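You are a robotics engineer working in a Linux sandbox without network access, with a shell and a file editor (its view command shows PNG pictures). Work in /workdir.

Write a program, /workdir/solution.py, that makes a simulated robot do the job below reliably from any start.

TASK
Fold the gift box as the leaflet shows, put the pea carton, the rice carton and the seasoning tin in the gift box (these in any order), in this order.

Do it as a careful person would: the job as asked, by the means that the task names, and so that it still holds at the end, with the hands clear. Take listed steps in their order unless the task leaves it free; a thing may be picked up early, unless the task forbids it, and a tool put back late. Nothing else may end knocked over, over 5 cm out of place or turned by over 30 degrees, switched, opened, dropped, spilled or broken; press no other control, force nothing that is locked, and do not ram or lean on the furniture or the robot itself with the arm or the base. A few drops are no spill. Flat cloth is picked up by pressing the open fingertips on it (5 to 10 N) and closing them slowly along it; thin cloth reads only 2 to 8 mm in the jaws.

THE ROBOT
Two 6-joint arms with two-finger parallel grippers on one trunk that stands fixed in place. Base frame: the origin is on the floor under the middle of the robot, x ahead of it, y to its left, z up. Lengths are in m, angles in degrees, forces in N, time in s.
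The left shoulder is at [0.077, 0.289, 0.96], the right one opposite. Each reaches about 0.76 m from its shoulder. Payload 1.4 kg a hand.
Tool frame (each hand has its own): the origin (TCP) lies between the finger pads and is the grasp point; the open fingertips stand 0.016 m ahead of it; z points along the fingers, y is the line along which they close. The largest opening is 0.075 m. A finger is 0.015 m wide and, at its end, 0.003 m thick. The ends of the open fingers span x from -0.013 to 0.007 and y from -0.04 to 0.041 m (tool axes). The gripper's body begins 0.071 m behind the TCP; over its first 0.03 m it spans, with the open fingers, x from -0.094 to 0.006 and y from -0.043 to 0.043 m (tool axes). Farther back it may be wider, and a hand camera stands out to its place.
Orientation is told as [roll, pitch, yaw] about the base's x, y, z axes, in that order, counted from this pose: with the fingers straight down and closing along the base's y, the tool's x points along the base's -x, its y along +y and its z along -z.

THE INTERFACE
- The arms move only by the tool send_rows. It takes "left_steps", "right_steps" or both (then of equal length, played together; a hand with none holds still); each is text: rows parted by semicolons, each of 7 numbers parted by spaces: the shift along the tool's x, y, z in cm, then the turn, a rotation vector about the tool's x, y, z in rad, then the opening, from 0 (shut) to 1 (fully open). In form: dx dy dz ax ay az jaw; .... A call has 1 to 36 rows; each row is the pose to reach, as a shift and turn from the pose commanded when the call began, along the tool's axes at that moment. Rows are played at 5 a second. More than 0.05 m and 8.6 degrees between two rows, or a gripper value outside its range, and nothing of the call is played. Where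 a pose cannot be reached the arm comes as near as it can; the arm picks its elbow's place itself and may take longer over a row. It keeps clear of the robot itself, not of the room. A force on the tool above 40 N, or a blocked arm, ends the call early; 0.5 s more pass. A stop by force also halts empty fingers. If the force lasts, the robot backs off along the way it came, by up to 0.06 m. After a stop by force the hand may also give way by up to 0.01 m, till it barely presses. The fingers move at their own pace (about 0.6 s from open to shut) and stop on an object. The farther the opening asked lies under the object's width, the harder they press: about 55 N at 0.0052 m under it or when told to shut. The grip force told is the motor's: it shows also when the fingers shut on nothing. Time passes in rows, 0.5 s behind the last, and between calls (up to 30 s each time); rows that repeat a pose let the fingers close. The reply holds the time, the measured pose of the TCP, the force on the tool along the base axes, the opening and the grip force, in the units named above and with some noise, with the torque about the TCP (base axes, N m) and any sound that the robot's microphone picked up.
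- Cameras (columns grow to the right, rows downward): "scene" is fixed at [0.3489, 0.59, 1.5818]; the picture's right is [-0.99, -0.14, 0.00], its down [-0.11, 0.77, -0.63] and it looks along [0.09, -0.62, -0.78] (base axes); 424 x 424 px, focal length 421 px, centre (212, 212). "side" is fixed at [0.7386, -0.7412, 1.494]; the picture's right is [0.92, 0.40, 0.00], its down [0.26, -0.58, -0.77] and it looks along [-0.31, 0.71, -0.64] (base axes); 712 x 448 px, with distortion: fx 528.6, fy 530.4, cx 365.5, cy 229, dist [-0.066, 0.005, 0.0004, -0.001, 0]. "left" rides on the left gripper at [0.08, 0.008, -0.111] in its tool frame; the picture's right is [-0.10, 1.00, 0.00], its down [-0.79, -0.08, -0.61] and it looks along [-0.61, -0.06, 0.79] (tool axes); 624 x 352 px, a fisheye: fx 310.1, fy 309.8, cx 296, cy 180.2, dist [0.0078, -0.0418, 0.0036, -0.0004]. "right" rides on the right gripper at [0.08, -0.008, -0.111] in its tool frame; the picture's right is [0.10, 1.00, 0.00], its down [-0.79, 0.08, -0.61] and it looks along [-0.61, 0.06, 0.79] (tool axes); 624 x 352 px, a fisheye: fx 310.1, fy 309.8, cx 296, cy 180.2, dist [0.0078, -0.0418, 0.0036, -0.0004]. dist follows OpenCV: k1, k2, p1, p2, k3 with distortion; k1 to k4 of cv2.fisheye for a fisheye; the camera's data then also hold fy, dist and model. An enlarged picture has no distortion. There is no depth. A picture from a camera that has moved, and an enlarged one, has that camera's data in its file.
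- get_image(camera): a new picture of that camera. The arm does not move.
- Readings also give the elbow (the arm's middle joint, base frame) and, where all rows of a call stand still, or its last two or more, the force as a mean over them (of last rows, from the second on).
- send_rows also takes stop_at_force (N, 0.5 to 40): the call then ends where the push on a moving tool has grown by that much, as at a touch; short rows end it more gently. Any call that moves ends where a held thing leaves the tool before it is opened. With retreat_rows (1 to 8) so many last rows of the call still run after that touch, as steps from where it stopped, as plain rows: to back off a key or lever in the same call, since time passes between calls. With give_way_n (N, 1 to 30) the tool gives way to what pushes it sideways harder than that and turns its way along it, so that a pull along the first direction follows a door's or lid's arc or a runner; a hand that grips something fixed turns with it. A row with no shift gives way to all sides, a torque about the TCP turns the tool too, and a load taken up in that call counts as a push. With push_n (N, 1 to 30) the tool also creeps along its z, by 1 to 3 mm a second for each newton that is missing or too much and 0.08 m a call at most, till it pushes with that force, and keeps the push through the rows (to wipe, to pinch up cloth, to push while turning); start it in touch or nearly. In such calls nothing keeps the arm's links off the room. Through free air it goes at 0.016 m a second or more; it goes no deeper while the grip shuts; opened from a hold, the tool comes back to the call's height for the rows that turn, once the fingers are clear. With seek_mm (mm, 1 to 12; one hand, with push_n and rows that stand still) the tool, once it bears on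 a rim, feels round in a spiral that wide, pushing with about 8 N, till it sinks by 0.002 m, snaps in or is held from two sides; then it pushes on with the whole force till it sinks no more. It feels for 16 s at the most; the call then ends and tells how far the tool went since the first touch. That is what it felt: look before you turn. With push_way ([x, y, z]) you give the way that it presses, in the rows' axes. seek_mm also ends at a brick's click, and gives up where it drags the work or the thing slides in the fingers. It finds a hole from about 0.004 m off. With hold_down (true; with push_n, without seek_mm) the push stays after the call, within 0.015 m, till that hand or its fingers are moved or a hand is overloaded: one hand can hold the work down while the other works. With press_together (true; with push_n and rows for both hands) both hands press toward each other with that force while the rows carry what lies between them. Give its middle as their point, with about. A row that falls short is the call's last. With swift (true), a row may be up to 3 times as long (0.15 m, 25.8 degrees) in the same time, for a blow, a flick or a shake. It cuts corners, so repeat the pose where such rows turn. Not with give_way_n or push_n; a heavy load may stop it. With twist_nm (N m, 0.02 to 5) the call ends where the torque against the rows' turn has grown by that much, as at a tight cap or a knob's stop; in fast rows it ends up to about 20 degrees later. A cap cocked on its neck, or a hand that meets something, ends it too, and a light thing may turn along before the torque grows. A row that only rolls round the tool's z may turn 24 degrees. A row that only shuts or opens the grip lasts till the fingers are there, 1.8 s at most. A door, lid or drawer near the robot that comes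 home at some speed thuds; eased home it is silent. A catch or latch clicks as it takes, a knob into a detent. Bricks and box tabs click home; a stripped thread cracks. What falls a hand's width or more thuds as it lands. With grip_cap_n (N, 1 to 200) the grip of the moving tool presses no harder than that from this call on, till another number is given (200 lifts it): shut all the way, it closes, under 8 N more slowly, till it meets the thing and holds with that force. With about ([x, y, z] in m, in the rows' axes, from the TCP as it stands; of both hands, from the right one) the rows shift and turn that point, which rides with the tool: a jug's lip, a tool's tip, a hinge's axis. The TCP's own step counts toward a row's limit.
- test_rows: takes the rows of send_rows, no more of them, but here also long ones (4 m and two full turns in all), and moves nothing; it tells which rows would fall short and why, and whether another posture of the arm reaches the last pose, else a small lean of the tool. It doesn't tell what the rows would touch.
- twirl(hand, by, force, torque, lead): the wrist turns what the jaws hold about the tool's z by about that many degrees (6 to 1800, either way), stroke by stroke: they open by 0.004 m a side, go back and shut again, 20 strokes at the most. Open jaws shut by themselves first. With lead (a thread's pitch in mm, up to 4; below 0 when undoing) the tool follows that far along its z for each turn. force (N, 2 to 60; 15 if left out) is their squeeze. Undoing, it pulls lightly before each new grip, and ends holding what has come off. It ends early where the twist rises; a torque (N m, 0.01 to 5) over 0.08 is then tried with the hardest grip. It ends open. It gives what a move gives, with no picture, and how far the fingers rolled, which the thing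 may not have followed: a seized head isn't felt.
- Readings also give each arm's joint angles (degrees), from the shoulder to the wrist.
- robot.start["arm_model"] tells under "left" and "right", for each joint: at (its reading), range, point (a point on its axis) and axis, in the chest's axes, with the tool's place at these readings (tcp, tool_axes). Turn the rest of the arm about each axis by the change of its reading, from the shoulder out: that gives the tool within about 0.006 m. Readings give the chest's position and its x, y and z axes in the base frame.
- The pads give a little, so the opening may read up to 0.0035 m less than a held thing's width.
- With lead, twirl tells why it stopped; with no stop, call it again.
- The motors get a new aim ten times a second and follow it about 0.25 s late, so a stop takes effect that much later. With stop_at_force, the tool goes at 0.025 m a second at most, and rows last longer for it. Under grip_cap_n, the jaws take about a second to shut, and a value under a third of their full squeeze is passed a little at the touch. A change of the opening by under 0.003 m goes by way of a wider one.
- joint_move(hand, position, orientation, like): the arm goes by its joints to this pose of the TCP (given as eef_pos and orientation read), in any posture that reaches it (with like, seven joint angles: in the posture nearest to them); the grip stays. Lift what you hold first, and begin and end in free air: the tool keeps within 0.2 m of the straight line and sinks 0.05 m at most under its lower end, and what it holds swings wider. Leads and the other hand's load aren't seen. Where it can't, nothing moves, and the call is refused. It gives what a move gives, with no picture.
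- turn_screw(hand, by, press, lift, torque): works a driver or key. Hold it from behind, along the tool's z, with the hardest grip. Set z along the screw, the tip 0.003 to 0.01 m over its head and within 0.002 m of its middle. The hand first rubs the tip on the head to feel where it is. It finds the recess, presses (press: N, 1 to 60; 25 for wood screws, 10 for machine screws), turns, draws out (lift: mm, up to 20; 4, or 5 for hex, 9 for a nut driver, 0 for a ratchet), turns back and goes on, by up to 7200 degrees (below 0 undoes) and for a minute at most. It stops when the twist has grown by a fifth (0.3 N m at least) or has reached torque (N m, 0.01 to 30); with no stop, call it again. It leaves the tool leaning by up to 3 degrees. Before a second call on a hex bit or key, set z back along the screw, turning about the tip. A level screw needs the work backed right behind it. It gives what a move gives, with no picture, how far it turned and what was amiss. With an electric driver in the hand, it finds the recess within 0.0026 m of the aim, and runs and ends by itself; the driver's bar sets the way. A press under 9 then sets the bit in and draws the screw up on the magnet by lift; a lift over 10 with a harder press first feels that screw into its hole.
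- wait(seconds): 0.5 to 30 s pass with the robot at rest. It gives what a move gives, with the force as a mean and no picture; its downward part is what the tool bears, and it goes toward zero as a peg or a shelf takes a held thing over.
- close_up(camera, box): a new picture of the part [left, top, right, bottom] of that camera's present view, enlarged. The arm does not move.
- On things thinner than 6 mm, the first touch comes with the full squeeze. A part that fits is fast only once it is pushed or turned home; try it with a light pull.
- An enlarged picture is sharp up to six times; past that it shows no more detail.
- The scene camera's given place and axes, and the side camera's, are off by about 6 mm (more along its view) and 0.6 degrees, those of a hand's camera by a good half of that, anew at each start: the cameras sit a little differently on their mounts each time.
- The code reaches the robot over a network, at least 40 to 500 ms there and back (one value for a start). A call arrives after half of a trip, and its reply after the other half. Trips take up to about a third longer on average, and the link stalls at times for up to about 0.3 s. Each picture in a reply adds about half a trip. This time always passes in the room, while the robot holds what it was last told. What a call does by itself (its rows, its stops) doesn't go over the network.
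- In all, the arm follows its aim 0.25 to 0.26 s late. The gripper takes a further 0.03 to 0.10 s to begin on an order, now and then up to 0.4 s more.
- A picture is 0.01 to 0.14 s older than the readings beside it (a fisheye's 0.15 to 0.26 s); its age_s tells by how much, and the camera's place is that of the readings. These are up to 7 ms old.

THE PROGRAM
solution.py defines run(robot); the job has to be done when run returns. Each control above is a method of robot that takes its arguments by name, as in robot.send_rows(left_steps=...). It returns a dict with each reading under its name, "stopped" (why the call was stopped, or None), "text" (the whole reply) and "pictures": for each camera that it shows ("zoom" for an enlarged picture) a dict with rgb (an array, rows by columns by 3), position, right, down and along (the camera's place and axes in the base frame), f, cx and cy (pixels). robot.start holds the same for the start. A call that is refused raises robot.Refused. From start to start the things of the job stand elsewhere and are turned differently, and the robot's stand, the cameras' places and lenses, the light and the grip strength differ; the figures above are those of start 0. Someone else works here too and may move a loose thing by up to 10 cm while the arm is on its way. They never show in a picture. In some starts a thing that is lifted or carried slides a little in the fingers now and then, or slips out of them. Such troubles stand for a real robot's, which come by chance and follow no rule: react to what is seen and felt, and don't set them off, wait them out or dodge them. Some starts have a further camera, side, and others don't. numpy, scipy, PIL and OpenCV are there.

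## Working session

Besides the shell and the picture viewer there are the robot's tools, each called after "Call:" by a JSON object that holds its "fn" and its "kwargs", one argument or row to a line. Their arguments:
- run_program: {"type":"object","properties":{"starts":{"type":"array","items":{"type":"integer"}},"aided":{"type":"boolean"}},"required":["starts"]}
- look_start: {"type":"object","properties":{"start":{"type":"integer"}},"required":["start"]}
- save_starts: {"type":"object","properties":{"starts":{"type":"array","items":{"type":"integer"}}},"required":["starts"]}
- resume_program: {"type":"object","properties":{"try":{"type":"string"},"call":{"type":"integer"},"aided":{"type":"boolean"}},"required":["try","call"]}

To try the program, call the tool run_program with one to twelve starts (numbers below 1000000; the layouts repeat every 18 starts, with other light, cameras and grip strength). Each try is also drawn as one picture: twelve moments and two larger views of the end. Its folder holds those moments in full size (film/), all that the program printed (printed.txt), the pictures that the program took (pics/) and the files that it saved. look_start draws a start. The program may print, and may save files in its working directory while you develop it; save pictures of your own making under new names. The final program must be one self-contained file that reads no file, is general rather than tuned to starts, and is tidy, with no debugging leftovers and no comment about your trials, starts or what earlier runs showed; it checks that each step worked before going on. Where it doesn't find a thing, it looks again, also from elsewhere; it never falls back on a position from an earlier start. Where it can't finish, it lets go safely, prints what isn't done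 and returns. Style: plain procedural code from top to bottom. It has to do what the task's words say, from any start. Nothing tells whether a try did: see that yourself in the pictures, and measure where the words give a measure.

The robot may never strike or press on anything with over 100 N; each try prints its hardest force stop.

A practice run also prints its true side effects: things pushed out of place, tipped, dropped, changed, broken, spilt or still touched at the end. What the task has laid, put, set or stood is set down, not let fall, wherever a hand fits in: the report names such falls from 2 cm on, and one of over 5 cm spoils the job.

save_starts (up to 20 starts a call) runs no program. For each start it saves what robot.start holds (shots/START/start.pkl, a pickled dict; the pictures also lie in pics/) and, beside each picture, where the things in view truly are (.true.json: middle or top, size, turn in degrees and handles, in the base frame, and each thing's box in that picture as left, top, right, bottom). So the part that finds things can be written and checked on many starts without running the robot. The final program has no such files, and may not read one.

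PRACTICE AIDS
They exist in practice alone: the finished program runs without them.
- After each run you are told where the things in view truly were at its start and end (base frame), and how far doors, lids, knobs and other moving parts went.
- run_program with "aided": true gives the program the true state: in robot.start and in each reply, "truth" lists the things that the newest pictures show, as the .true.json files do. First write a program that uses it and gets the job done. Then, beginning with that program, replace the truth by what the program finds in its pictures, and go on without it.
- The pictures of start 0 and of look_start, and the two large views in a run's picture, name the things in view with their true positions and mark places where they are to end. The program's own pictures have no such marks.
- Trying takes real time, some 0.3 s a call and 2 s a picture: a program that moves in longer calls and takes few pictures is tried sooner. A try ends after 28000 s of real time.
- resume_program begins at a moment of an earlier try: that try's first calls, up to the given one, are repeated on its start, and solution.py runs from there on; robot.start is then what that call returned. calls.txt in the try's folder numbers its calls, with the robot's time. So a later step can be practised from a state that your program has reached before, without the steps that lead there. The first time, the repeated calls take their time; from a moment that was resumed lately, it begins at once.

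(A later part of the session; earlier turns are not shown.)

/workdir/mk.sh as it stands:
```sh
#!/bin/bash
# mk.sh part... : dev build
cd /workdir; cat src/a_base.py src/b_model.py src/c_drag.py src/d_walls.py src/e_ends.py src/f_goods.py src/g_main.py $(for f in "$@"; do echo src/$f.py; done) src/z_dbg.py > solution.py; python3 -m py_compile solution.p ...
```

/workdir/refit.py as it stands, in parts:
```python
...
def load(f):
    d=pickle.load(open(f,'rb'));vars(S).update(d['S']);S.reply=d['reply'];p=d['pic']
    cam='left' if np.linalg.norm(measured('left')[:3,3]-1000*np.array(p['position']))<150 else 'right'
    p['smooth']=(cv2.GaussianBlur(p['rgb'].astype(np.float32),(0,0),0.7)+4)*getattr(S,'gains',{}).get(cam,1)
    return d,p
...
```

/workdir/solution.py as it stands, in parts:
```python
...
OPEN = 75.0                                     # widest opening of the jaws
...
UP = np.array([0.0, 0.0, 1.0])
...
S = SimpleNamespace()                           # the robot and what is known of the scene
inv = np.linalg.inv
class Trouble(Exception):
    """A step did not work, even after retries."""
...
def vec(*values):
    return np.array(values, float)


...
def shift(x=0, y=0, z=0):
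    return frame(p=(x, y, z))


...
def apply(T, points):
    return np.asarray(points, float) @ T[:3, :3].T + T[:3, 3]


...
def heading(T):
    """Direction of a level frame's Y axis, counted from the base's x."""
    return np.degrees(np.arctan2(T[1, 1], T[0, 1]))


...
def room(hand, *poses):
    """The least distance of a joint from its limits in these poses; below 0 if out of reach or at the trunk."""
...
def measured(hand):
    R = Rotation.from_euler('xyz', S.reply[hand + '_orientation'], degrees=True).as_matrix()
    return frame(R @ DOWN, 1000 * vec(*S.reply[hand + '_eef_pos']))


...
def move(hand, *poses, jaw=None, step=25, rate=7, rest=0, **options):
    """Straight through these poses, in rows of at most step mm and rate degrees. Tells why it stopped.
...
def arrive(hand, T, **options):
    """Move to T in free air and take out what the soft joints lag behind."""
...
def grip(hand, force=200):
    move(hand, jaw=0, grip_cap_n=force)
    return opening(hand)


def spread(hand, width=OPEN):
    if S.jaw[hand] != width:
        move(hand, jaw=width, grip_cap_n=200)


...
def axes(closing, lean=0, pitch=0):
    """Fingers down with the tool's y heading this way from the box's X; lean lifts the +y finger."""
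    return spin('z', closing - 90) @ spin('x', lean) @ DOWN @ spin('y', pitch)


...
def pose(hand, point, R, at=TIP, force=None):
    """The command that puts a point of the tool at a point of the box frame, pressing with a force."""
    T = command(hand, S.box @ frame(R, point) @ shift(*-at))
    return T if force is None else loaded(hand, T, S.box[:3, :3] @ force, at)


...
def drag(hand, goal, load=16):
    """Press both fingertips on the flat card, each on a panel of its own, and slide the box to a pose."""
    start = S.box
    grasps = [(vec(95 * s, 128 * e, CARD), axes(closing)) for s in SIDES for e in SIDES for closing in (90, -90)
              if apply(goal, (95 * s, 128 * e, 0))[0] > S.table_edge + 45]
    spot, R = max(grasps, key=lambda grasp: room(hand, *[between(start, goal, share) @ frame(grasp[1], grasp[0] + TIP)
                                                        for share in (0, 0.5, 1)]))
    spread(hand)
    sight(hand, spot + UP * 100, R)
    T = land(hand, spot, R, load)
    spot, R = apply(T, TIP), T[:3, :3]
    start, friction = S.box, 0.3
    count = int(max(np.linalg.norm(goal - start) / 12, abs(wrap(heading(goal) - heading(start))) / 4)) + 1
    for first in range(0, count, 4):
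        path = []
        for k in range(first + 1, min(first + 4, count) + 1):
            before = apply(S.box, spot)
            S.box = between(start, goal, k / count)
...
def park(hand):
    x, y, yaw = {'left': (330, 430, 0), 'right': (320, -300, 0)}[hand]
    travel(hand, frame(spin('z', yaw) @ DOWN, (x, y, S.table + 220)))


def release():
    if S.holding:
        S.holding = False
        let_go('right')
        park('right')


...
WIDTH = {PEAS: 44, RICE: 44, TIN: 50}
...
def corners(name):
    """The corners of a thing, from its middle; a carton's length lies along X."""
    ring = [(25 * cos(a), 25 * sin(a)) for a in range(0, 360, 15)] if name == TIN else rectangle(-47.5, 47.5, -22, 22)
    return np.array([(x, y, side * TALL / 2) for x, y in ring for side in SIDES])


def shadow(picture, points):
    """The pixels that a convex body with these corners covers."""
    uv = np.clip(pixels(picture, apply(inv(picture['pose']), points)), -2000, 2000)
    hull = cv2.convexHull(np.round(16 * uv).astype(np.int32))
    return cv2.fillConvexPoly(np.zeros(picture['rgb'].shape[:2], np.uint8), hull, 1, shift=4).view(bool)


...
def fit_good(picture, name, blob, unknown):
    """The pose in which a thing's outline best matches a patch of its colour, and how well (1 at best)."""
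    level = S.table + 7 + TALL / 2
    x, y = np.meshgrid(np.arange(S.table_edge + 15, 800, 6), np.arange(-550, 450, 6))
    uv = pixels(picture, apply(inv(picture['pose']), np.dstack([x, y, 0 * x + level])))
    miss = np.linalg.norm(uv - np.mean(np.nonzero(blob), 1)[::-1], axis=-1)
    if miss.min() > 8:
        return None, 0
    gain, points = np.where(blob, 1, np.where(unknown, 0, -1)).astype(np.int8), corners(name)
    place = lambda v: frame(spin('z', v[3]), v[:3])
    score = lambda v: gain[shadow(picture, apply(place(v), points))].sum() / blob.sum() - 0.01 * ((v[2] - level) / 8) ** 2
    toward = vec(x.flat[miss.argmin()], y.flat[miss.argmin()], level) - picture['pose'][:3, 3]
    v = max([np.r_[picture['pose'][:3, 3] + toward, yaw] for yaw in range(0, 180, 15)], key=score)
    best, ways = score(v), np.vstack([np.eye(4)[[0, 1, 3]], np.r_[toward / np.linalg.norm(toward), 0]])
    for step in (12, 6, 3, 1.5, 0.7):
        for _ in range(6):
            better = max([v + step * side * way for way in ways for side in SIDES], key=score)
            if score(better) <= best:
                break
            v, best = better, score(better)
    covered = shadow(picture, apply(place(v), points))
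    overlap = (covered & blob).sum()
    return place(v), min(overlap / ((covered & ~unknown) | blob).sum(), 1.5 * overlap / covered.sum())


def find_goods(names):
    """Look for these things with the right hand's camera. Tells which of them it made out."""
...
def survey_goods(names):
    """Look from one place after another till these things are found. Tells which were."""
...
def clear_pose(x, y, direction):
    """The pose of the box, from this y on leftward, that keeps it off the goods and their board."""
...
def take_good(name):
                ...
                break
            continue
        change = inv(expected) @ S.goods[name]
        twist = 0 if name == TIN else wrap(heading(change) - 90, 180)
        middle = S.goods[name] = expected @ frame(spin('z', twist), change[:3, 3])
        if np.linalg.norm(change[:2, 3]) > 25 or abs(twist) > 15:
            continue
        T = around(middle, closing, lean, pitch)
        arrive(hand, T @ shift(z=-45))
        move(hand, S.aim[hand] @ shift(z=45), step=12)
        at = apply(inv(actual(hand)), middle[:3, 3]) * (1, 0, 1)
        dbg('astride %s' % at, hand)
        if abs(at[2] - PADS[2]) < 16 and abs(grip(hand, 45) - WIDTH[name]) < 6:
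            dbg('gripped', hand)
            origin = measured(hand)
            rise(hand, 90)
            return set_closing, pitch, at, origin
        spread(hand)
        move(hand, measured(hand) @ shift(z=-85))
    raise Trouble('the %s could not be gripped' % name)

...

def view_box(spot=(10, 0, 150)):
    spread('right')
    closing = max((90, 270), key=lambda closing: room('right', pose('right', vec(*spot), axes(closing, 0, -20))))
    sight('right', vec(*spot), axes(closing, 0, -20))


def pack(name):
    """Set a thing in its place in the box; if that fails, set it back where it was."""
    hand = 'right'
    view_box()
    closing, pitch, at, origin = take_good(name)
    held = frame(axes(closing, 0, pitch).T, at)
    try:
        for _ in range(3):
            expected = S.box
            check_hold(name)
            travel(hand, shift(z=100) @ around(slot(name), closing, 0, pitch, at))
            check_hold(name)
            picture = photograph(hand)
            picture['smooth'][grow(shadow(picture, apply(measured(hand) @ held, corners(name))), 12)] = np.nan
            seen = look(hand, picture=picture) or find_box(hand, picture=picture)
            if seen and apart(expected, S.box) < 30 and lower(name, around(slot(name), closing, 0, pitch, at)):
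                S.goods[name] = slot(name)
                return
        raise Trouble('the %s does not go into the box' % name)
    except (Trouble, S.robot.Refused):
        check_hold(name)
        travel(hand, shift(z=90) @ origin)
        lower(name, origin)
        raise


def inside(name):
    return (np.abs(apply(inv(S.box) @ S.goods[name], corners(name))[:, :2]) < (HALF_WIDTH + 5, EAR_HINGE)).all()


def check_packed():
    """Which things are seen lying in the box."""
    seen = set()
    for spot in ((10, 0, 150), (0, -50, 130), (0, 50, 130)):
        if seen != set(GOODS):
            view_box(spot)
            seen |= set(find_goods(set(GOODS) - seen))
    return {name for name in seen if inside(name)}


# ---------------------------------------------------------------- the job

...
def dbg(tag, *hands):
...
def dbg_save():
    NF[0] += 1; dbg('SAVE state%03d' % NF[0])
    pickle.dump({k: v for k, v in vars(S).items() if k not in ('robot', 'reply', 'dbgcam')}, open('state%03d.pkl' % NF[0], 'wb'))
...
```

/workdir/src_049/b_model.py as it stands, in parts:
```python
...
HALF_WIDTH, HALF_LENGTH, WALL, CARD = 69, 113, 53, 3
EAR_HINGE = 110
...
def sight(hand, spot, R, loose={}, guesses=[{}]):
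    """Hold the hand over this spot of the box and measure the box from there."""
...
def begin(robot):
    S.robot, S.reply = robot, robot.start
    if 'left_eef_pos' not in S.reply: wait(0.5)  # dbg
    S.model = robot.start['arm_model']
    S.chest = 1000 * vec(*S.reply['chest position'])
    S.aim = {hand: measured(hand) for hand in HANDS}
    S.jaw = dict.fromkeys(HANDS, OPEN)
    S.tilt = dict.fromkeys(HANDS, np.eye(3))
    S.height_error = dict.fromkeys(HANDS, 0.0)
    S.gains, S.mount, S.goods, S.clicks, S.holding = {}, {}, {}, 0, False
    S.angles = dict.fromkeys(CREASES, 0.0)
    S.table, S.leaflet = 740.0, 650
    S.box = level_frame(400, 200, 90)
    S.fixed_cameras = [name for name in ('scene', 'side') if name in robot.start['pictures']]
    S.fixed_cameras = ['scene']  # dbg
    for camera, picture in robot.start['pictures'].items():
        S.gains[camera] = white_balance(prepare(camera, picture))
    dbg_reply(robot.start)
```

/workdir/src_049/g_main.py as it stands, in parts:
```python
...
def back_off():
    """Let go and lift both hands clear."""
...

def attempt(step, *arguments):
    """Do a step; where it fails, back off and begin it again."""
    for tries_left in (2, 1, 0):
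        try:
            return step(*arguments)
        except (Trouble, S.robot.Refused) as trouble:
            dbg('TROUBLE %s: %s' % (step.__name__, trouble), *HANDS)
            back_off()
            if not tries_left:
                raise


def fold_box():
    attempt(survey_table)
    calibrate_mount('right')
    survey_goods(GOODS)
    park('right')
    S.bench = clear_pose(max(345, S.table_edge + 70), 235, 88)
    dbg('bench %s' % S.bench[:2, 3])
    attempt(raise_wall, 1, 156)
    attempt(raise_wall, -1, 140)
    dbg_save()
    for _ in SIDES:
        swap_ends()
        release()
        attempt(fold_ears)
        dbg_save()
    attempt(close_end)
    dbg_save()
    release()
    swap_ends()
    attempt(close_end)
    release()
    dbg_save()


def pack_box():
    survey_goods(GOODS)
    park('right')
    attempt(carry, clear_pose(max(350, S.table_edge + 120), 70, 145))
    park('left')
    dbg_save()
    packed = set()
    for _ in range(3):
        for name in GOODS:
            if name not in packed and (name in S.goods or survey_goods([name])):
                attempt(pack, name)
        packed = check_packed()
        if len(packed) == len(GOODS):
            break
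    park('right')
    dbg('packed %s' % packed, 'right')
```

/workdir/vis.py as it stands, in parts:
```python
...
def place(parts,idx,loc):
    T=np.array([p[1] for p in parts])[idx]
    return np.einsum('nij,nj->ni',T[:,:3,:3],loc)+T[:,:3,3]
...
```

View /workdir/v.png

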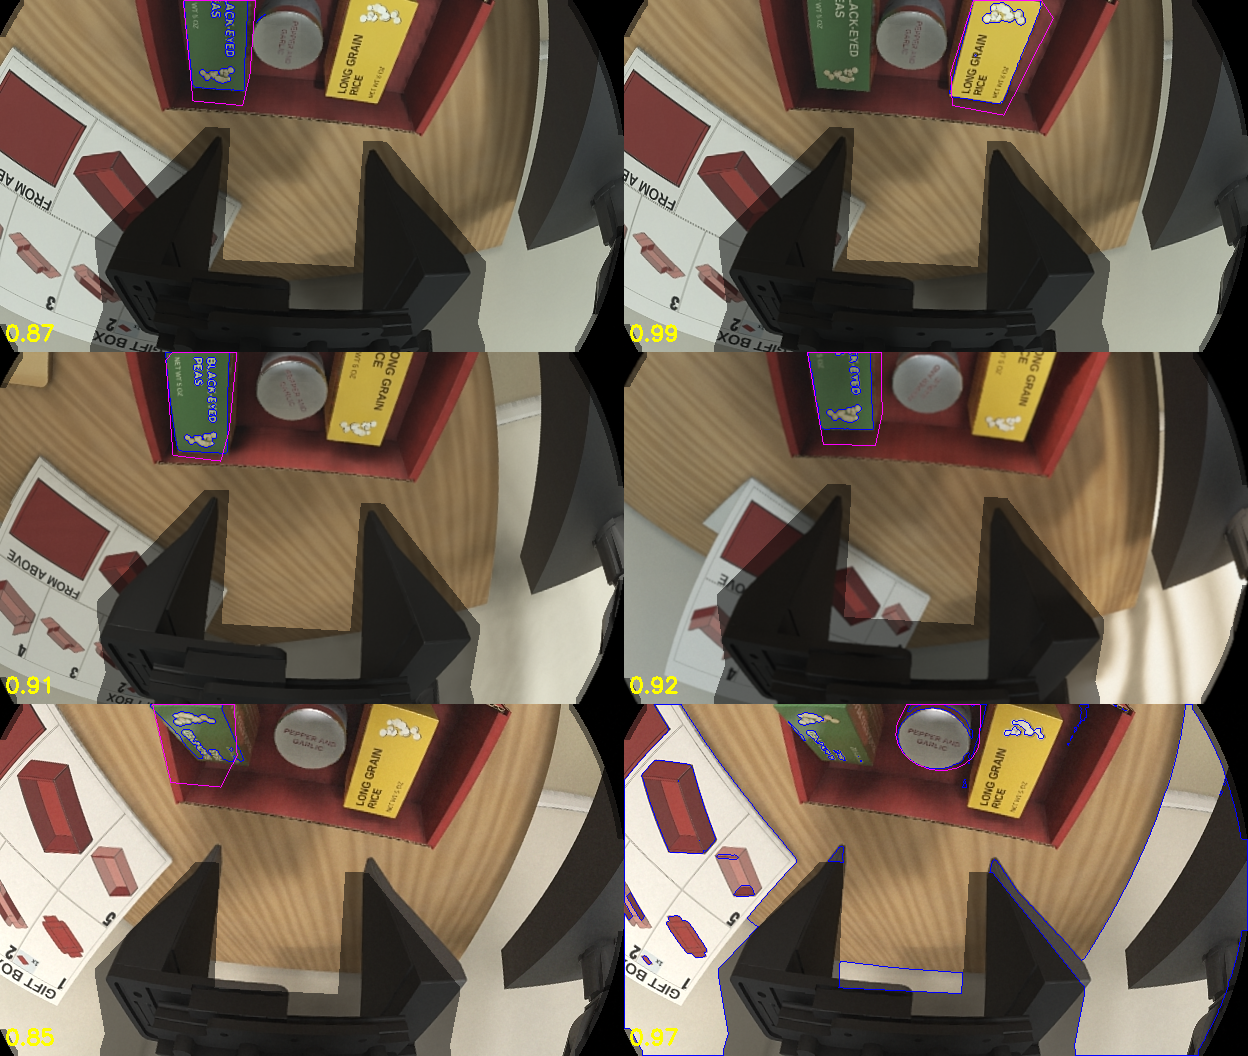

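```bash
cd /workdir && python3 - <<'E'
p='src/f_goods.py'; s=open(p).read()
s=s[:s.index('def view_box(')]+'''def view_box(distance=190, along=0):
    """Measure the box with the right hand pointing at its middle from above."""
    ways = [axes(closing, 0, pitch) for pitch in (0, -10, -20) for closing in (90, 270)]
    spot = lambda R: vec(0, along, 25) - distance * R[:, 2]
    R = max(ways, key=lambda R: min(8, room('right', pose('right', spot(R), R))))
    spread('right')
    sight('right', spot(R), R)


'''+s[s.index('def pack(name):'):s.index('def inside(name):')]+'''def inside(name):
    """Whether a thing was last seen within the walls, give or take what the camera can tell."""
    spread_out = np.abs(apply(inv(S.box) @ S.goods[name], corners(name))).max(0)
    return spread_out[0] < HALF_WIDTH + 16 and spread_out[1] < EAR_HINGE + 12


def check_packed():
    """Which things are seen lying in the box."""
    packed = set()
    for distance, along in ((190, 0), (150, -40), (150, 40)):
        if packed != set(GOODS):
            view_box(distance, along)
            packed |= set(filter(inside, find_goods(set(GOODS) - packed)))
    return packed
'''
s=s.replace("""        arrive(hand, T @ shift(z=-45))
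        move(hand, S.aim[hand] @ shift(z=45), step=12)
""","""        arrive(hand, T @ shift(z=-45), jaw=WIDTH[name] + 16 if inside(name) else OPEN)
        move(hand, S.aim[hand] @ shift(z=45), step=12)
""")
s=s.replace("abs(grip(hand, 45) - WIDTH[name]) < 6","abs(grip(hand, 45) - WIDTH[name]) < 8")
s=s.replace("""        spread(hand)
        move(hand, measured(hand) @ shift(z=-85))
    raise""","""        spread(hand, min(OPEN, WIDTH[name] + 20))
        move(hand, measured(hand) @ shift(z=-85))
        spread(hand)
    raise""")
s=s.replace("""    covered = shadow(picture, apply(place(v), points))
    overlap = (covered & blob).sum()
    return place(v), min(overlap / ((covered & ~unknown) | blob).sum(), 1.5 * overlap / covered.sum())""","""    covered = shadow(picture, apply(place(v), points))
    overlap = (covered & blob).sum()
    return place(v), min(overlap / ((covered & ~unknown) | blob).sum(), 1.5 * overlap / (covered.sum() + 1))""")
open(p,'w').write(s)

p='src/g_main.py'; s=open(p).read()
s=s[:s.index('def pack_box():')]+'''def pack_box():
    survey_goods(GOODS)
    park('right')
    attempt(carry, clear_pose(max(350, S.table_edge + 120), 70, 145))
    park('left')
    dbg_save()
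    for _ in range(4):
        for name in GOODS:
            if name not in S.packed and (name in S.goods or survey_goods([name])):
                try:
                    attempt(pack, name, tries=2)
                except (Trouble, S.robot.Refused):
                    continue
        S.packed = attempt(check_packed)
        dbg('packed %s' % S.packed, 'right')
        if len(S.packed) == len(GOODS):
            return
    raise Trouble('not everything could be put in the box')


def run(robot):
    begin(robot)
    try:
        fold_box()
        pack_box()
        park('right')
    except (Trouble, robot.Refused) as trouble:
        dbg('GAVE UP %s' % trouble)
        back_off()
        undone = ['the folding of the box'] * (not S.folded) + ['the ' + name for name in GOODS if name not in S.packed]
        print('Stopped: %s. Not done: %s.' % (trouble, ', '.join(undone)))
'''
s=s.replace('''def attempt(step, *arguments):
    """Do a step; where it fails, back off and begin it again."""
    for tries_left in (2, 1, 0):''','''def attempt(step, *arguments, tries=4):
    """Do a step; where it fails, back off and begin it again."""
    for tries_left in reversed(range(tries)):''')
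s=s.replace("""    attempt(close_end)
    release()
    dbg_save()
""","""    attempt(close_end)
    S.folded = True
    release()
    dbg_save()
""")
open(p,'w').write(s)
p='src/b_model.py'; s=open(p).read()
s=s.replace("""    S.gains, S.mount, S.goods, S.clicks, S.holding = {}, {}, {}, 0, False
""","""    S.gains, S.mount, S.goods = {}, {}, {}
    S.clicks, S.holding, S.folded, S.packed = 0, False, False, set()
""")
s=s.replace("    S.fixed_cameras = ['scene']  # dbg\n","")
open(p,'w').write(s)
E
./mk.sh; sed -n '/^def pack(name)/,/^def inside/p' src/f_goods.py | head -5; cat > /tmp/t.py <<'E'
import pickle,sys,os
os.chdir('/tmp'); exec(open('/workdir/solution.py').read())
for st in (1,4,23,26):
    import glob
    d=pickle.load(open(sorted(glob.glob('/workdir/runs/049_start%d/fit*.pkl'%st))[-1],'rb')); vars(S).update(d['S']); S.reply=d['reply']
    print(st,S.box[:2,3],heading(S.box),[round(room('right',pose('right',vec(0,0,25)-190*R[:,2],R))) for R in [axes(c,0,p) for p in (0,-10,-20) for c in (90,270)]])
E
python3 /tmp/t.py
```

```text
def pack(name):
    """Set a thing in its place in the box; if that fails, set it back where it was."""
    hand = 'right'
    view_box()
    closing, pitch, at, origin = take_good(name)
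1 [346.8  80.1] 147.42324048018776 [-99, -58, 12, -99, 36, -99]
4 [341.1  75.6] 141.76676987206395 [-99, -61, 4, -99, 29, -99]
23 [398.6  82.6] 142.62632504851928 [-99, -57, -99, -99, 32, -99]
26 [353.4  73.4] 147.77597689583638 [-99, -55, 8, -99, 33, -99]
```

Call:
{"fn": "run_program", "kwargs": {
  "starts": [18,21,25,27,28,29,30,31,32,33,34,35],
  "aided": true
}}

```text
start 18: the program ran to its end; ended at 836 s after 669 calls; force stops 0; side effects: none; picture: runs/052_start18/film.png
truly, at the start (base frame, m): gift box middle [0.394, 0.171, 0.741], turned 131.0 degrees; pea carton middle [0.487, -0.29, 0.772], turned -124.0 degrees; gift box inside top [0.391, 0.169, 0.743], turned 131.0 degrees; rice carton middle [0.418, -0.243, 0.772], turned -124.0 degrees; seasoning tin middle [0.518, -0.17, 0.772], turned 146.0 degrees; gift box back wall middle [0.322, 0.109, 0.741], turned to 0.0 degrees (shut 90.0, open 0.0); gift box left back ear middle [0.416, 0.003, 0.741], turned to 0.0 degrees (shut 90.0, open 0.0); gift box right back ear middle [0.231, 0.215, 0.741], turned to 0.0 degrees (shut 90.0, open 0.0); gift box left outer wall middle [0.486, 0.066, 0.741], turned to 0.0 degrees (shut 90.0, open 0.0); gift box right outer wall middle [0.302, 0.277, 0.741], turned to 0.0 degrees (shut 90.0, open 0.0); gift box left wall top middle [0.506, 0.044, 0.741], turned to 0.0 degrees (shut 90.0, open 0.0); gift box front wall middle [0.466, 0.234, 0.741], turned to 0.0 degrees (shut 90.0, open 0.0); gift box right wall top middle [0.283, 0.299, 0.741], turned to 0.0 degrees (shut 90.0, open 0.0); gift box left inner wall middle [0.525, 0.021, 0.741], turned to 0.0 degrees (shut 90.0, open 0.0); gift box right inner wall middle [0.263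, 0.322, 0.741], turned to 0.0 degrees (shut 90.0, open 0.0); gift box left front ear middle [0.558, 0.127, 0.741], turned to 0.0 degrees (shut 90.0, open 0.0)
truly, at the end (base frame, m): gift box middle [0.349, 0.068, 0.741], turned 144.0 degrees; pea carton middle [0.4, 0.025, 0.765], turned -129.0 degrees; gift box inside top [0.347, 0.065, 0.743], turned 144.0 degrees; rice carton middle [0.302, 0.095, 0.765], turned -130.0 degrees; seasoning tin middle [0.351, 0.059, 0.765], turned -165.0 degrees; maple board middle [0.479, -0.226, 0.745], turned 146.0 degrees; gift box right front ear middle [0.284, 0.165, 0.767], turned to 89.6 degrees (shut 90.0, open 0.0); gift box left back ear middle [0.414, -0.03, 0.769], turned to 89.5 degrees (shut 90.0, open 0.0); gift box right wall top middle [0.261, 0.134, 0.795], turned to 89.1 degrees (shut 90.0, open 0.0); gift box right outer wall middle [0.258, 0.136, 0.768], turned to 89.4 degrees (shut 90.0, open 0.0); gift box right inner wall middle [0.264, 0.132, 0.769], turned to 90.1 degrees (shut 90.0, open 0.0); gift box left wall top middle [0.438, 0.003, 0.795], turned to 86.4 degrees (shut 90.0, open 0.0); gift box back wall middle [0.307, 0.011, 0.768], turned to 84.9 degrees (shut 90.0, open 0.0); gift box front wall middle [0.391, 0.124, 0.768], turned to 89.2 degrees (shut 90.0, open 0.0); gift box left outer wall middle [0.441, 0.001, 0.768], turned to 89.5 degrees (shut 90.0, open 0.0); gift box left inner wall middle [0.435, 0.005, 0.769], turned to 92.8 degrees (shut 90.0, open 0.0)
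truly, parts that move: gift box back wall turns from 90 (shut) to 0 (open) degrees: 0 at the start, 0 to 150.5 on the way, 84.9 at the end; gift box left back ear turns from 90 (shut) to 0 (open) degrees: 0 at the start, -45.1 to 148.9 on the way, 89.5 at the end; gift box right back ear turns from 90 (shut) to 0 (open) degrees: 0 at the start, -41 to 149.3 on the way, 89.5 at the end; gift box left outer wall turns from 90 (shut) to 0 (open) degrees: 0 at the start, -0.2 to 90.9 on the way, 89.5 at the end; gift box right outer wall turns from 90 (shut) to 0 (open) degrees: 0 at the start, 0 to 91.6 on the way, 89.4 at the end; gift box left wall top turns from 90 (shut) to 0 (open) degrees: 0 at the start, 0 to 93 on the way, 86.4 at the end; gift box front wall turns from 90 (shut) to 0 (open) degrees: 0 at the start, 0 to 137 on the way, 89.2 at the end; gift box right wall top turns from 90 (shut) to 0 (open) degrees: 0 at the start, -0.2 to 94.2 on the way, 89.1 at the end

start 21: the program ran to its end; ended at 649 s after 405 calls; force stops 0; side effects: none; picture: runs/052_start21/film.png
truly, at the start (base frame, m): gift box middle [0.391, 0.289, 0.741], turned 118.0 degrees; pea carton middle [0.395, -0.123, 0.772], turned 123.0 degrees; gift box inside top [0.387, 0.287, 0.743], turned 118.0 degrees; rice carton middle [0.465, -0.077, 0.772], turned 123.0 degrees; seasoning tin middle [0.494, -0.197, 0.772], turned 33.0 degrees; gift box back wall middle [0.306, 0.245, 0.741], turned to 0.0 degrees (shut 90.0, open 0.0); gift box left back ear middle [0.373, 0.12, 0.741], turned to 0.0 degrees (shut 90.0, open 0.0); gift box left outer wall middle [0.456, 0.165, 0.741], turned to 0.0 degrees (shut 90.0, open 0.0); gift box right back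 ear middle [0.242, 0.37, 0.741], turned to 0.0 degrees (shut 90.0, open 0.0); gift box front wall middle [0.476, 0.333, 0.741], turned to 0.0 degrees (shut 90.0, open 0.0); gift box right outer wall middle [0.326, 0.413, 0.741], turned to 0.0 degrees (shut 90.0, open 0.0); gift box left wall top middle [0.47, 0.138, 0.741], turned to 0.0 degrees (shut 90.0, open 0.0); gift box right wall top middle [0.312, 0.439, 0.741], turned to 0.0 degrees (shut 90.0, open 0.0); gift box left inner wall middle [0.483, 0.112, 0.741], turned to 0.0 degrees (shut 90.0, open 0.0); gift box left front ear middle [0.54, 0.208, 0.741], turned to 0.0 degrees (shut 90.0, open 0.0); gift box right front ear middle [0.409, 0.457, 0.741], turned to 0.0 degrees (shut 90.0, open 0.0)
truly, at the end (base frame, m): gift box middle [0.351, 0.128, 0.741], turned 148.0 degrees; pea carton middle [0.408, 0.094, 0.765], turned -127.0 degrees; gift box inside top [0.349, 0.124, 0.743], turned 148.0 degrees; rice carton middle [0.297, 0.151, 0.765], turned -122.0 degrees; seasoning tin middle [0.352, 0.126, 0.765], turned -133.0 degrees; gift box right front ear middle [0.278, 0.218, 0.767], turned to 89.6 degrees (shut 90.0, open 0.0); gift box right wall top middle [0.257, 0.186, 0.795], turned to 88.6 degrees (shut 90.0, open 0.0); maple board middle [0.457, -0.14, 0.745], turned 33.0 degrees; gift box front wall middle [0.387, 0.186, 0.768], turned to 90.2 degrees (shut 90.0, open 0.0); gift box right outer wall middle [0.255, 0.188, 0.768], turned to 89.5 degrees (shut 90.0, open 0.0); gift box right inner wall middle [0.261, 0.184, 0.769], turned to 90.6 degrees (shut 90.0, open 0.0); gift box right back ear middle [0.237, 0.152, 0.768], turned to 89.6 degrees (shut 90.0, open 0.0); gift box left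 front ear middle [0.464, 0.102, 0.767], turned to 89.6 degrees (shut 90.0, open 0.0); gift box left back ear middle [0.423, 0.036, 0.768], turned to 89.6 degrees (shut 90.0, open 0.0); gift box back wall middle [0.314, 0.068, 0.768], turned to 87.0 degrees (shut 90.0, open 0.0); gift box left wall top middle [0.444, 0.069, 0.795], turned to 87.3 degrees (shut 90.0, open 0.0)
truly, parts that move: gift box back wall turns from 90 (shut) to 0 (open) degrees: 0 at the start, 0 to 153.4 on the way, 87 at the end; gift box left back ear turns from 90 (shut) to 0 (open) degrees: 0 at the start, -48.1 to 145.8 on the way, 89.6 at the end; gift box left outer wall turns from 90 (shut) to 0 (open) degrees: 0 at the start, 0 to 90.6 on the way, 89.5 at the end; gift box right back ear turns from 90 (shut) to 0 (open) degrees: 0 at the start, -48.1 to 146.6 on the way, 89.6 at the end; gift box front wall turns from 90 (shut) to 0 (open) degrees: 0 at the start, -0.2 to 141.1 on the way, 90.2 at the end; gift box right outer wall turns from 90 (shut) to 0 (open) degrees: 0 at the start, -1.9 to 90.6 on the way, 89.5 at the end; gift box left wall top turns from 90 (shut) to 0 (open) degrees: 0 at the start, 0 to 99.5 on the way, 87.3 at the end; gift box right wall top turns from 90 (shut) to 0 (open) degrees: 0 at the start, -0.1 to 99.6 on the way, 88.6 at the end

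start 25: the program ran to its end; ended at 664 s after 420 calls; force stops 0; side effects: none; picture: runs/052_start25/film.png
truly, at the start (base frame, m): gift box middle [0.446, 0.097, 0.741], turned 69.0 degrees; pea carton middle [0.464, -0.302, 0.772], turned -176.0 degrees; gift box inside top [0.442, 0.098, 0.743], turned 69.0 degrees; rice carton middle [0.458, -0.219, 0.772], turned -176.0 degrees; seasoning tin middle [0.577, -0.252, 0.772], turned 94.0 degrees; gift box back wall middle [0.357, 0.132, 0.741], turned to 0.0 degrees (shut 90.0, open 0.0); gift box left back ear middle [0.307, 0.0, 0.741], turned to 0.0 degrees (shut 90.0, open 0.0); gift box left outer wall middle [0.395, -0.034, 0.741], turned to 0.0 degrees (shut 90.0, open 0.0); gift box left wall top middle [0.384, -0.061, 0.741], turned to 0.0 degrees (shut 90.0, open 0.0); gift box left inner wall middle [0.374, -0.089, 0.741], turned to 0.0 degrees (shut 90.0, open 0.0); gift box right back ear middle [0.409, 0.262, 0.741], turned to 0.0 degrees (shut 90.0, open 0.0); gift box front wall middle [0.535, 0.062, 0.741], turned to 0.0 degrees (shut 90.0, open 0.0); gift box right outer wall middle [0.497, 0.227, 0.741], turned to 0.0 degrees (shut 90.0, open 0.0); gift box left front ear middle [0.483, -0.069, 0.741], turned to 0.0 degrees (shut 90.0, open 0.0); gift box right wall top middle [0.508, 0.255, 0.741], turned to 0.0 degrees (shut 90.0, open 0.0); gift box right inner wall middle [0.519, 0.282, 0.741], turned to 0.0 degrees (shut 90.0, open 0.0)
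truly, at the end (base frame, m): gift box middle [0.413, 0.074, 0.741], turned -33.0 degrees; pea carton middle [0.475, 0.041, 0.765], turned -121.0 degrees; gift box inside top [0.415, 0.077, 0.743], turned -33.0 degrees; rice carton middle [0.367, 0.101, 0.765], turned -123.0 degrees; seasoning tin middle [0.41, 0.075, 0.765], turned -88.0 degrees; maple board middle [0.509, -0.257, 0.745], turned 94.0 degrees; gift box left back ear middle [0.342, 0.167, 0.769], turned to 89.5 degrees (shut 90.0, open 0.0); gift box left wall top middle [0.32, 0.133, 0.795], turned to 87.7 degrees (shut 90.0, open 0.0); gift box left outer wall middle [0.317, 0.135, 0.768], turned to 89.4 degrees (shut 90.0, open 0.0); gift box left inner wall middle [0.323, 0.131, 0.769], turned to 91.5 degrees (shut 90.0, open 0.0); gift box front wall middle [0.375, 0.015, 0.768], turned to 88.3 degrees (shut 90.0, open 0.0); gift box back wall middle [0.451, 0.134, 0.768], turned to 85.7 degrees (shut 90.0, open 0.0); gift box right front ear middle [0.485, -0.018, 0.768], turned to 89.6 degrees (shut 90.0, open 0.0); gift box left front ear middle [0.299, 0.1, 0.768], turned to 89.6 degrees (shut 90.0, open 0.0); gift box right wall top middle [0.506, 0.015, 0.795], turned to 88.8 degrees (shut 90.0, open 0.0); gift box right outer wall middle [0.509, 0.013, 0.768], turned to 89.4 degrees (shut 90.0, open 0.0)
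truly, parts that move: gift box back wall turns from 90 (shut) to 0 (open) degrees: 0 at the start, -0.1 to 138 on the way, 85.7 at the end; gift box left back ear turns from 90 (shut) to 0 (open) degrees: 0 at the start, -4.6 to 149.4 on the way, 89.5 at the end; gift box left outer wall turns from 90 (shut) to 0 (open) degrees: 0 at the start, -1.9 to 90.8 on the way, 89.4 at the end; gift box left wall top turns from 90 (shut) to 0 (open) degrees: 0 at the start, 0 to 97.1 on the way, 87.7 at the end; gift box left inner wall turns from 90 (shut) to 0 (open) degrees: 0 at the start, 0 to 110.9 on the way, 91.5 at the end; gift box right back ear turns from 90 (shut) to 0 (open) degrees: 0 at the start, -4.6 to 149.6 on the way, 89.5 at the end; gift box front wall turns from 90 (shut) to 0 (open) degrees: 0 at the start, -0.1 to 156.5 on the way, 88.3 at the end; gift box right outer wall turns from 90 (shut) to 0 (open) degrees: 0 at the start, 0 to 91.2 on the way, 89.4 at the end

start 27: the program ran to its end; ended at 669 s after 417 calls; force stops 0; side effects: none; picture: runs/052_start27/film.png
truly, at the start (base frame, m): gift box middle [0.386, 0.311, 0.741], turned 68.0 degrees; pea carton middle [0.518, -0.198, 0.772], turned 111.0 degrees; gift box inside top [0.382, 0.313, 0.743], turned 68.0 degrees; rice carton middle [0.596, -0.167, 0.772], turned 111.0 degrees; seasoning tin middle [0.6, -0.291, 0.772], turned 21.0 degrees; gift box left outer wall middle [0.333, 0.182, 0.741], turned to 0.0 degrees (shut 90.0, open 0.0); gift box left wall top middle [0.321, 0.154, 0.741], turned to 0.0 degrees (shut 90.0, open 0.0); gift box left inner wall middle [0.31, 0.127, 0.741], turned to 0.0 degrees (shut 90.0, open 0.0); gift box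 left front ear middle [0.419, 0.145, 0.741], turned to 0.0 degrees (shut 90.0, open 0.0); gift box left back ear middle [0.245, 0.217, 0.741], turned to 0.0 degrees (shut 90.0, open 0.0); gift box front wall middle [0.474, 0.275, 0.741], turned to 0.0 degrees (shut 90.0, open 0.0); gift box back wall middle [0.298, 0.348, 0.741], turned to 0.0 degrees (shut 90.0, open 0.0); gift box right outer wall middle [0.439, 0.441, 0.741], turned to 0.0 degrees (shut 90.0, open 0.0); gift box right front ear middle [0.527, 0.406, 0.741], turned to 0.0 degrees (shut 90.0, open 0.0); gift box right back ear middle [0.352, 0.477, 0.741], turned to 0.0 degrees (shut 90.0, open 0.0); gift box right wall top middle [0.451, 0.468, 0.741], turned to 0.0 degrees (shut 90.0, open 0.0)
truly, at the end (base frame, m): gift box middle [0.343, 0.079, 0.741], turned -34.0 degrees; pea carton middle [0.395, 0.041, 0.765], turned -126.0 degrees; gift box inside top [0.346, 0.082, 0.743], turned -34.0 degrees; rice carton middle [0.3, 0.106, 0.765], turned -127.0 degrees; seasoning tin middle [0.351, 0.07, 0.765], turned 115.0 degrees; gift box left wall top middle [0.252, 0.141, 0.795], turned to 87.5 degrees (shut 90.0, open 0.0); maple board middle [0.575, -0.227, 0.745], turned 21.0 degrees; gift box back wall middle [0.382, 0.136, 0.768], turned to 90.8 degrees (shut 90.0, open 0.0); gift box left outer wall middle [0.249, 0.143, 0.768], turned to 89.5 degrees (shut 90.0, open 0.0); gift box left inner wall middle [0.255, 0.139, 0.769], turned to 91.7 degrees (shut 90.0, open 0.0); gift box right front ear middle [0.412, -0.015, 0.768], turned to 89.6 degrees (shut 90.0, open 0.0); gift box front wall middle [0.304, 0.021, 0.768], turned to 86.8 degrees (shut 90.0, open 0.0); gift box right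 wall top middle [0.435, 0.017, 0.795], turned to 87.4 degrees (shut 90.0, open 0.0); gift box left front ear middle [0.23, 0.108, 0.768], turned to 89.6 degrees (shut 90.0, open 0.0); gift box right outer wall middle [0.437, 0.016, 0.768], turned to 89.5 degrees (shut 90.0, open 0.0); gift box right inner wall middle [0.432, 0.02, 0.769], turned to 91.9 degrees (shut 90.0, open 0.0)
truly, parts that move: gift box left outer wall turns from 90 (shut) to 0 (open) degrees: 0 at the start, -0.2 to 90.6 on the way, 89.5 at the end; gift box left wall top turns from 90 (shut) to 0 (open) degrees: 0 at the start, -0.1 to 99.7 on the way, 87.5 at the end; gift box left inner wall turns from 90 (shut) to 0 (open) degrees: 0 at the start, 0 to 111.6 on the way, 91.7 at the end; gift box left front ear turns from 90 (shut) to 0 (open) degrees: 0 at the start, -53.5 to 147.1 on the way, 89.6 at the end; gift box left back ear turns from 90 (shut) to 0 (open) degrees: 0 at the start, -6 to 152.7 on the way, 89.6 at the end; gift box front wall turns from 90 (shut) to 0 (open) degrees: 0 at the start, -0.2 to 154.9 on the way, 86.8 at the end; gift box back wall turns from 90 (shut) to 0 (open) degrees: 0 at the start, 0 to 138.9 on the way, 90.8 at the end; gift box right outer wall turns from 90 (shut) to 0 (open) degrees: 0 at the start, 0 to 90.6 on the way, 89.5 at the end

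start 28: the program ran to its end; ended at 651 s after 444 calls; force stops 0; side effects: none; picture: runs/052_start28/film.png
truly, at the start (base frame, m): gift box middle [0.432, 0.185, 0.741], turned -105.0 degrees; pea carton middle [0.536, -0.172, 0.772], turned -31.0 degrees; gift box inside top [0.436, 0.184, 0.743], turned -105.0 degrees; rice carton middle [0.493, -0.243, 0.772], turned -31.0 degrees; seasoning tin middle [0.415, -0.148, 0.772], turned -121.0 degrees; gift box right front ear middle [0.304, 0.074, 0.741], turned to 0.0 degrees (shut 90.0, open 0.0); gift box front wall middle [0.339, 0.21, 0.741], turned to 0.0 degrees (shut 90.0, open 0.0); gift box right outer wall middle [0.396, 0.05, 0.741], turned to 0.0 degrees (shut 90.0, open 0.0); gift box right wall top middle [0.388, 0.021, 0.741], turned to 0.0 degrees (shut 90.0, open 0.0); gift box right inner wall middle [0.38, -0.007, 0.741], turned to 0.0 degrees (shut 90.0, open 0.0); gift box right back ear middle [0.486, 0.025, 0.741], turned to 0.0 degrees (shut 90.0, open 0.0); gift box left front ear middle [0.377, 0.346, 0.741], turned to 0.0 degrees (shut 90.0, open 0.0); gift box back wall middle [0.524, 0.161, 0.741], turned to 0.0 degrees (shut 90.0, open 0.0); gift box left outer wall middle [0.468, 0.321, 0.741], turned to 0.0 degrees (shut 90.0, open 0.0); gift box left wall top middle [0.476, 0.35, 0.741], turned to 0.0 degrees (shut 90.0, open 0.0); maple board middle [0.473, -0.183, 0.745], turned -121.0 degrees
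truly, at the end (base frame, m): gift box middle [0.422, 0.081, 0.741], turned 150.0 degrees; pea carton middle [0.475, 0.043, 0.765], turned 59.0 degrees; gift box inside top [0.42, 0.078, 0.743], turned 150.0 degrees; rice carton middle [0.378, 0.093, 0.765], turned 55.0 degrees; seasoning tin middle [0.432, 0.085, 0.765], turned 84.0 degrees; maple board middle [0.473, -0.183, 0.745], turned -121.0 degrees; gift box right front ear middle [0.346, 0.171, 0.768], turned to 89.6 degrees (shut 90.0, open 0.0); gift box right wall top middle [0.326, 0.137, 0.795], turned to 87.1 degrees (shut 90.0, open 0.0); gift box right outer wall middle [0.323, 0.138, 0.768], turned to 89.4 degrees (shut 90.0, open 0.0); gift box right inner wall middle [0.33, 0.135, 0.769], turned to 92.1 degrees (shut 90.0, open 0.0); gift box front wall middle [0.457, 0.142, 0.768], turned to 87.1 degrees (shut 90.0, open 0.0); gift box right back ear middle [0.307, 0.103, 0.768], turned to 89.6 degrees (shut 90.0, open 0.0); gift box back wall middle [0.387, 0.021, 0.768], turned to 88.2 degrees (shut 90.0, open 0.0); gift box left back ear middle [0.498, -0.007, 0.768], turned to 89.6 degrees (shut 90.0, open 0.0); gift box left wall top middle [0.517, 0.026, 0.795], turned to 86.7 degrees (shut 90.0, open 0.0); gift box left inner wall middle [0.514, 0.028, 0.769], turned to 92.5 degrees (shut 90.0, open 0.0)
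truly, parts that move: gift box right front ear turns from 90 (shut) to 0 (open) degrees: 0 at the start, -9.5 to 150.1 on the way, 89.6 at the end; gift box front wall turns from 90 (shut) to 0 (open) degrees: 0 at the start, 0 to 140.9 on the way, 87.1 at the end; gift box right outer wall turns from 90 (shut) to 0 (open) degrees: 0 at the start, -1.9 to 90.6 on the way, 89.4 at the end; gift box right wall top turns from 90 (shut) to 0 (open) degrees: 0 at the start, 0 to 99.5 on the way, 87.1 at the end; gift box right inner wall turns from 90 (shut) to 0 (open) degrees: 0 at the start, 0 to 110 on the way, 92.1 at the end; gift box right back ear turns from 90 (shut) to 0 (open) degrees: 0 at the start, -45.7 to 148.4 on the way, 89.6 at the end; gift box left front ear turns from 90 (shut) to 0 (open) degrees: 0 at the start, -9.5 to 149.1 on the way, 89.6 at the end; gift box back wall turns from 90 (shut) to 0 (open) degrees: 0 at the start, 0 to 152.8 on the way, 88.2 at the end

start 29: the program ran to its end; ended at 568 s after 388 calls; force stops 1, the hardest at 40 N; side effects: none; picture: runs/052_start29/film.png
truly, at the start (base frame, m): gift box middle [0.455, 0.202, 0.741], turned -99.0 degrees; pea carton middle [0.445, -0.312, 0.772], turned 178.0 degrees; gift box inside top [0.459, 0.201, 0.743], turned -99.0 degrees; rice carton middle [0.448, -0.228, 0.772], turned 178.0 degrees; seasoning tin middle [0.563, -0.274, 0.772], turned 88.0 degrees; gift box right front ear middle [0.34, 0.077, 0.741], turned to 0.0 degrees (shut 90.0, open 0.0); gift box front wall middle [0.36, 0.216, 0.741], turned to 0.0 degrees (shut 90.0, open 0.0); gift box right outer wall middle [0.433, 0.064, 0.741], turned to 0.0 degrees (shut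 90.0, open 0.0); gift box right wall top middle [0.429, 0.034, 0.741], turned to 0.0 degrees (shut 90.0, open 0.0); gift box right inner wall middle [0.424, 0.005, 0.741], turned to 0.0 degrees (shut 90.0, open 0.0); gift box right back ear middle [0.527, 0.049, 0.741], turned to 0.0 degrees (shut 90.0, open 0.0); gift box back wall middle [0.549, 0.187, 0.741], turned to 0.0 degrees (shut 90.0, open 0.0); gift box left front ear middle [0.383, 0.355, 0.741], turned to 0.0 degrees (shut 90.0, open 0.0); gift box left outer wall middle [0.476, 0.34, 0.741], turned to 0.0 degrees (shut 90.0, open 0.0); gift box left wall top middle [0.48, 0.37, 0.741], turned to 0.0 degrees (shut 90.0, open 0.0); gift box left back ear middle [0.569, 0.327, 0.741], turned to 0.0 degrees (shut 90.0, open 0.0)
truly, at the end (base frame, m): gift box middle [0.352, 0.076, 0.741], turned 145.0 degrees; pea carton middle [0.402, 0.033, 0.765], turned -126.0 degrees; gift box inside top [0.349, 0.073, 0.743], turned 145.0 degrees; rice carton middle [0.306, 0.102, 0.765], turned -125.0 degrees; seasoning tin middle [0.342, 0.07, 0.765], turned 82.0 degrees; maple board middle [0.495, -0.272, 0.745], turned 88.0 degrees; gift box right front ear middle [0.283, 0.17, 0.766], turned to 89.6 degrees (shut 90.0, open 0.0); gift box right wall top middle [0.261, 0.139, 0.795], turned to 89.6 degrees (shut 90.0, open 0.0); gift box left back ear middle [0.419, -0.02, 0.769], turned to 89.6 degrees (shut 90.0, open 0.0); gift box right outer wall middle [0.258, 0.141, 0.768], turned to 89.5 degrees (shut 90.0, open 0.0); gift box right inner wall middle [0.264, 0.137, 0.768], turned to 89.6 degrees (shut 90.0, open 0.0); gift box front wall middle [0.391, 0.132, 0.768], turned to 91.2 degrees (shut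 90.0, open 0.0); gift box back wall middle [0.311, 0.018, 0.768], turned to 85.7 degrees (shut 90.0, open 0.0); gift box left wall top middle [0.442, 0.013, 0.795], turned to 88.9 degrees (shut 90.0, open 0.0); gift box left outer wall middle [0.445, 0.012, 0.768], turned to 89.5 degrees (shut 90.0, open 0.0); gift box left inner wall middle [0.439, 0.016, 0.769], turned to 90.3 degrees (shut 90.0, open 0.0)
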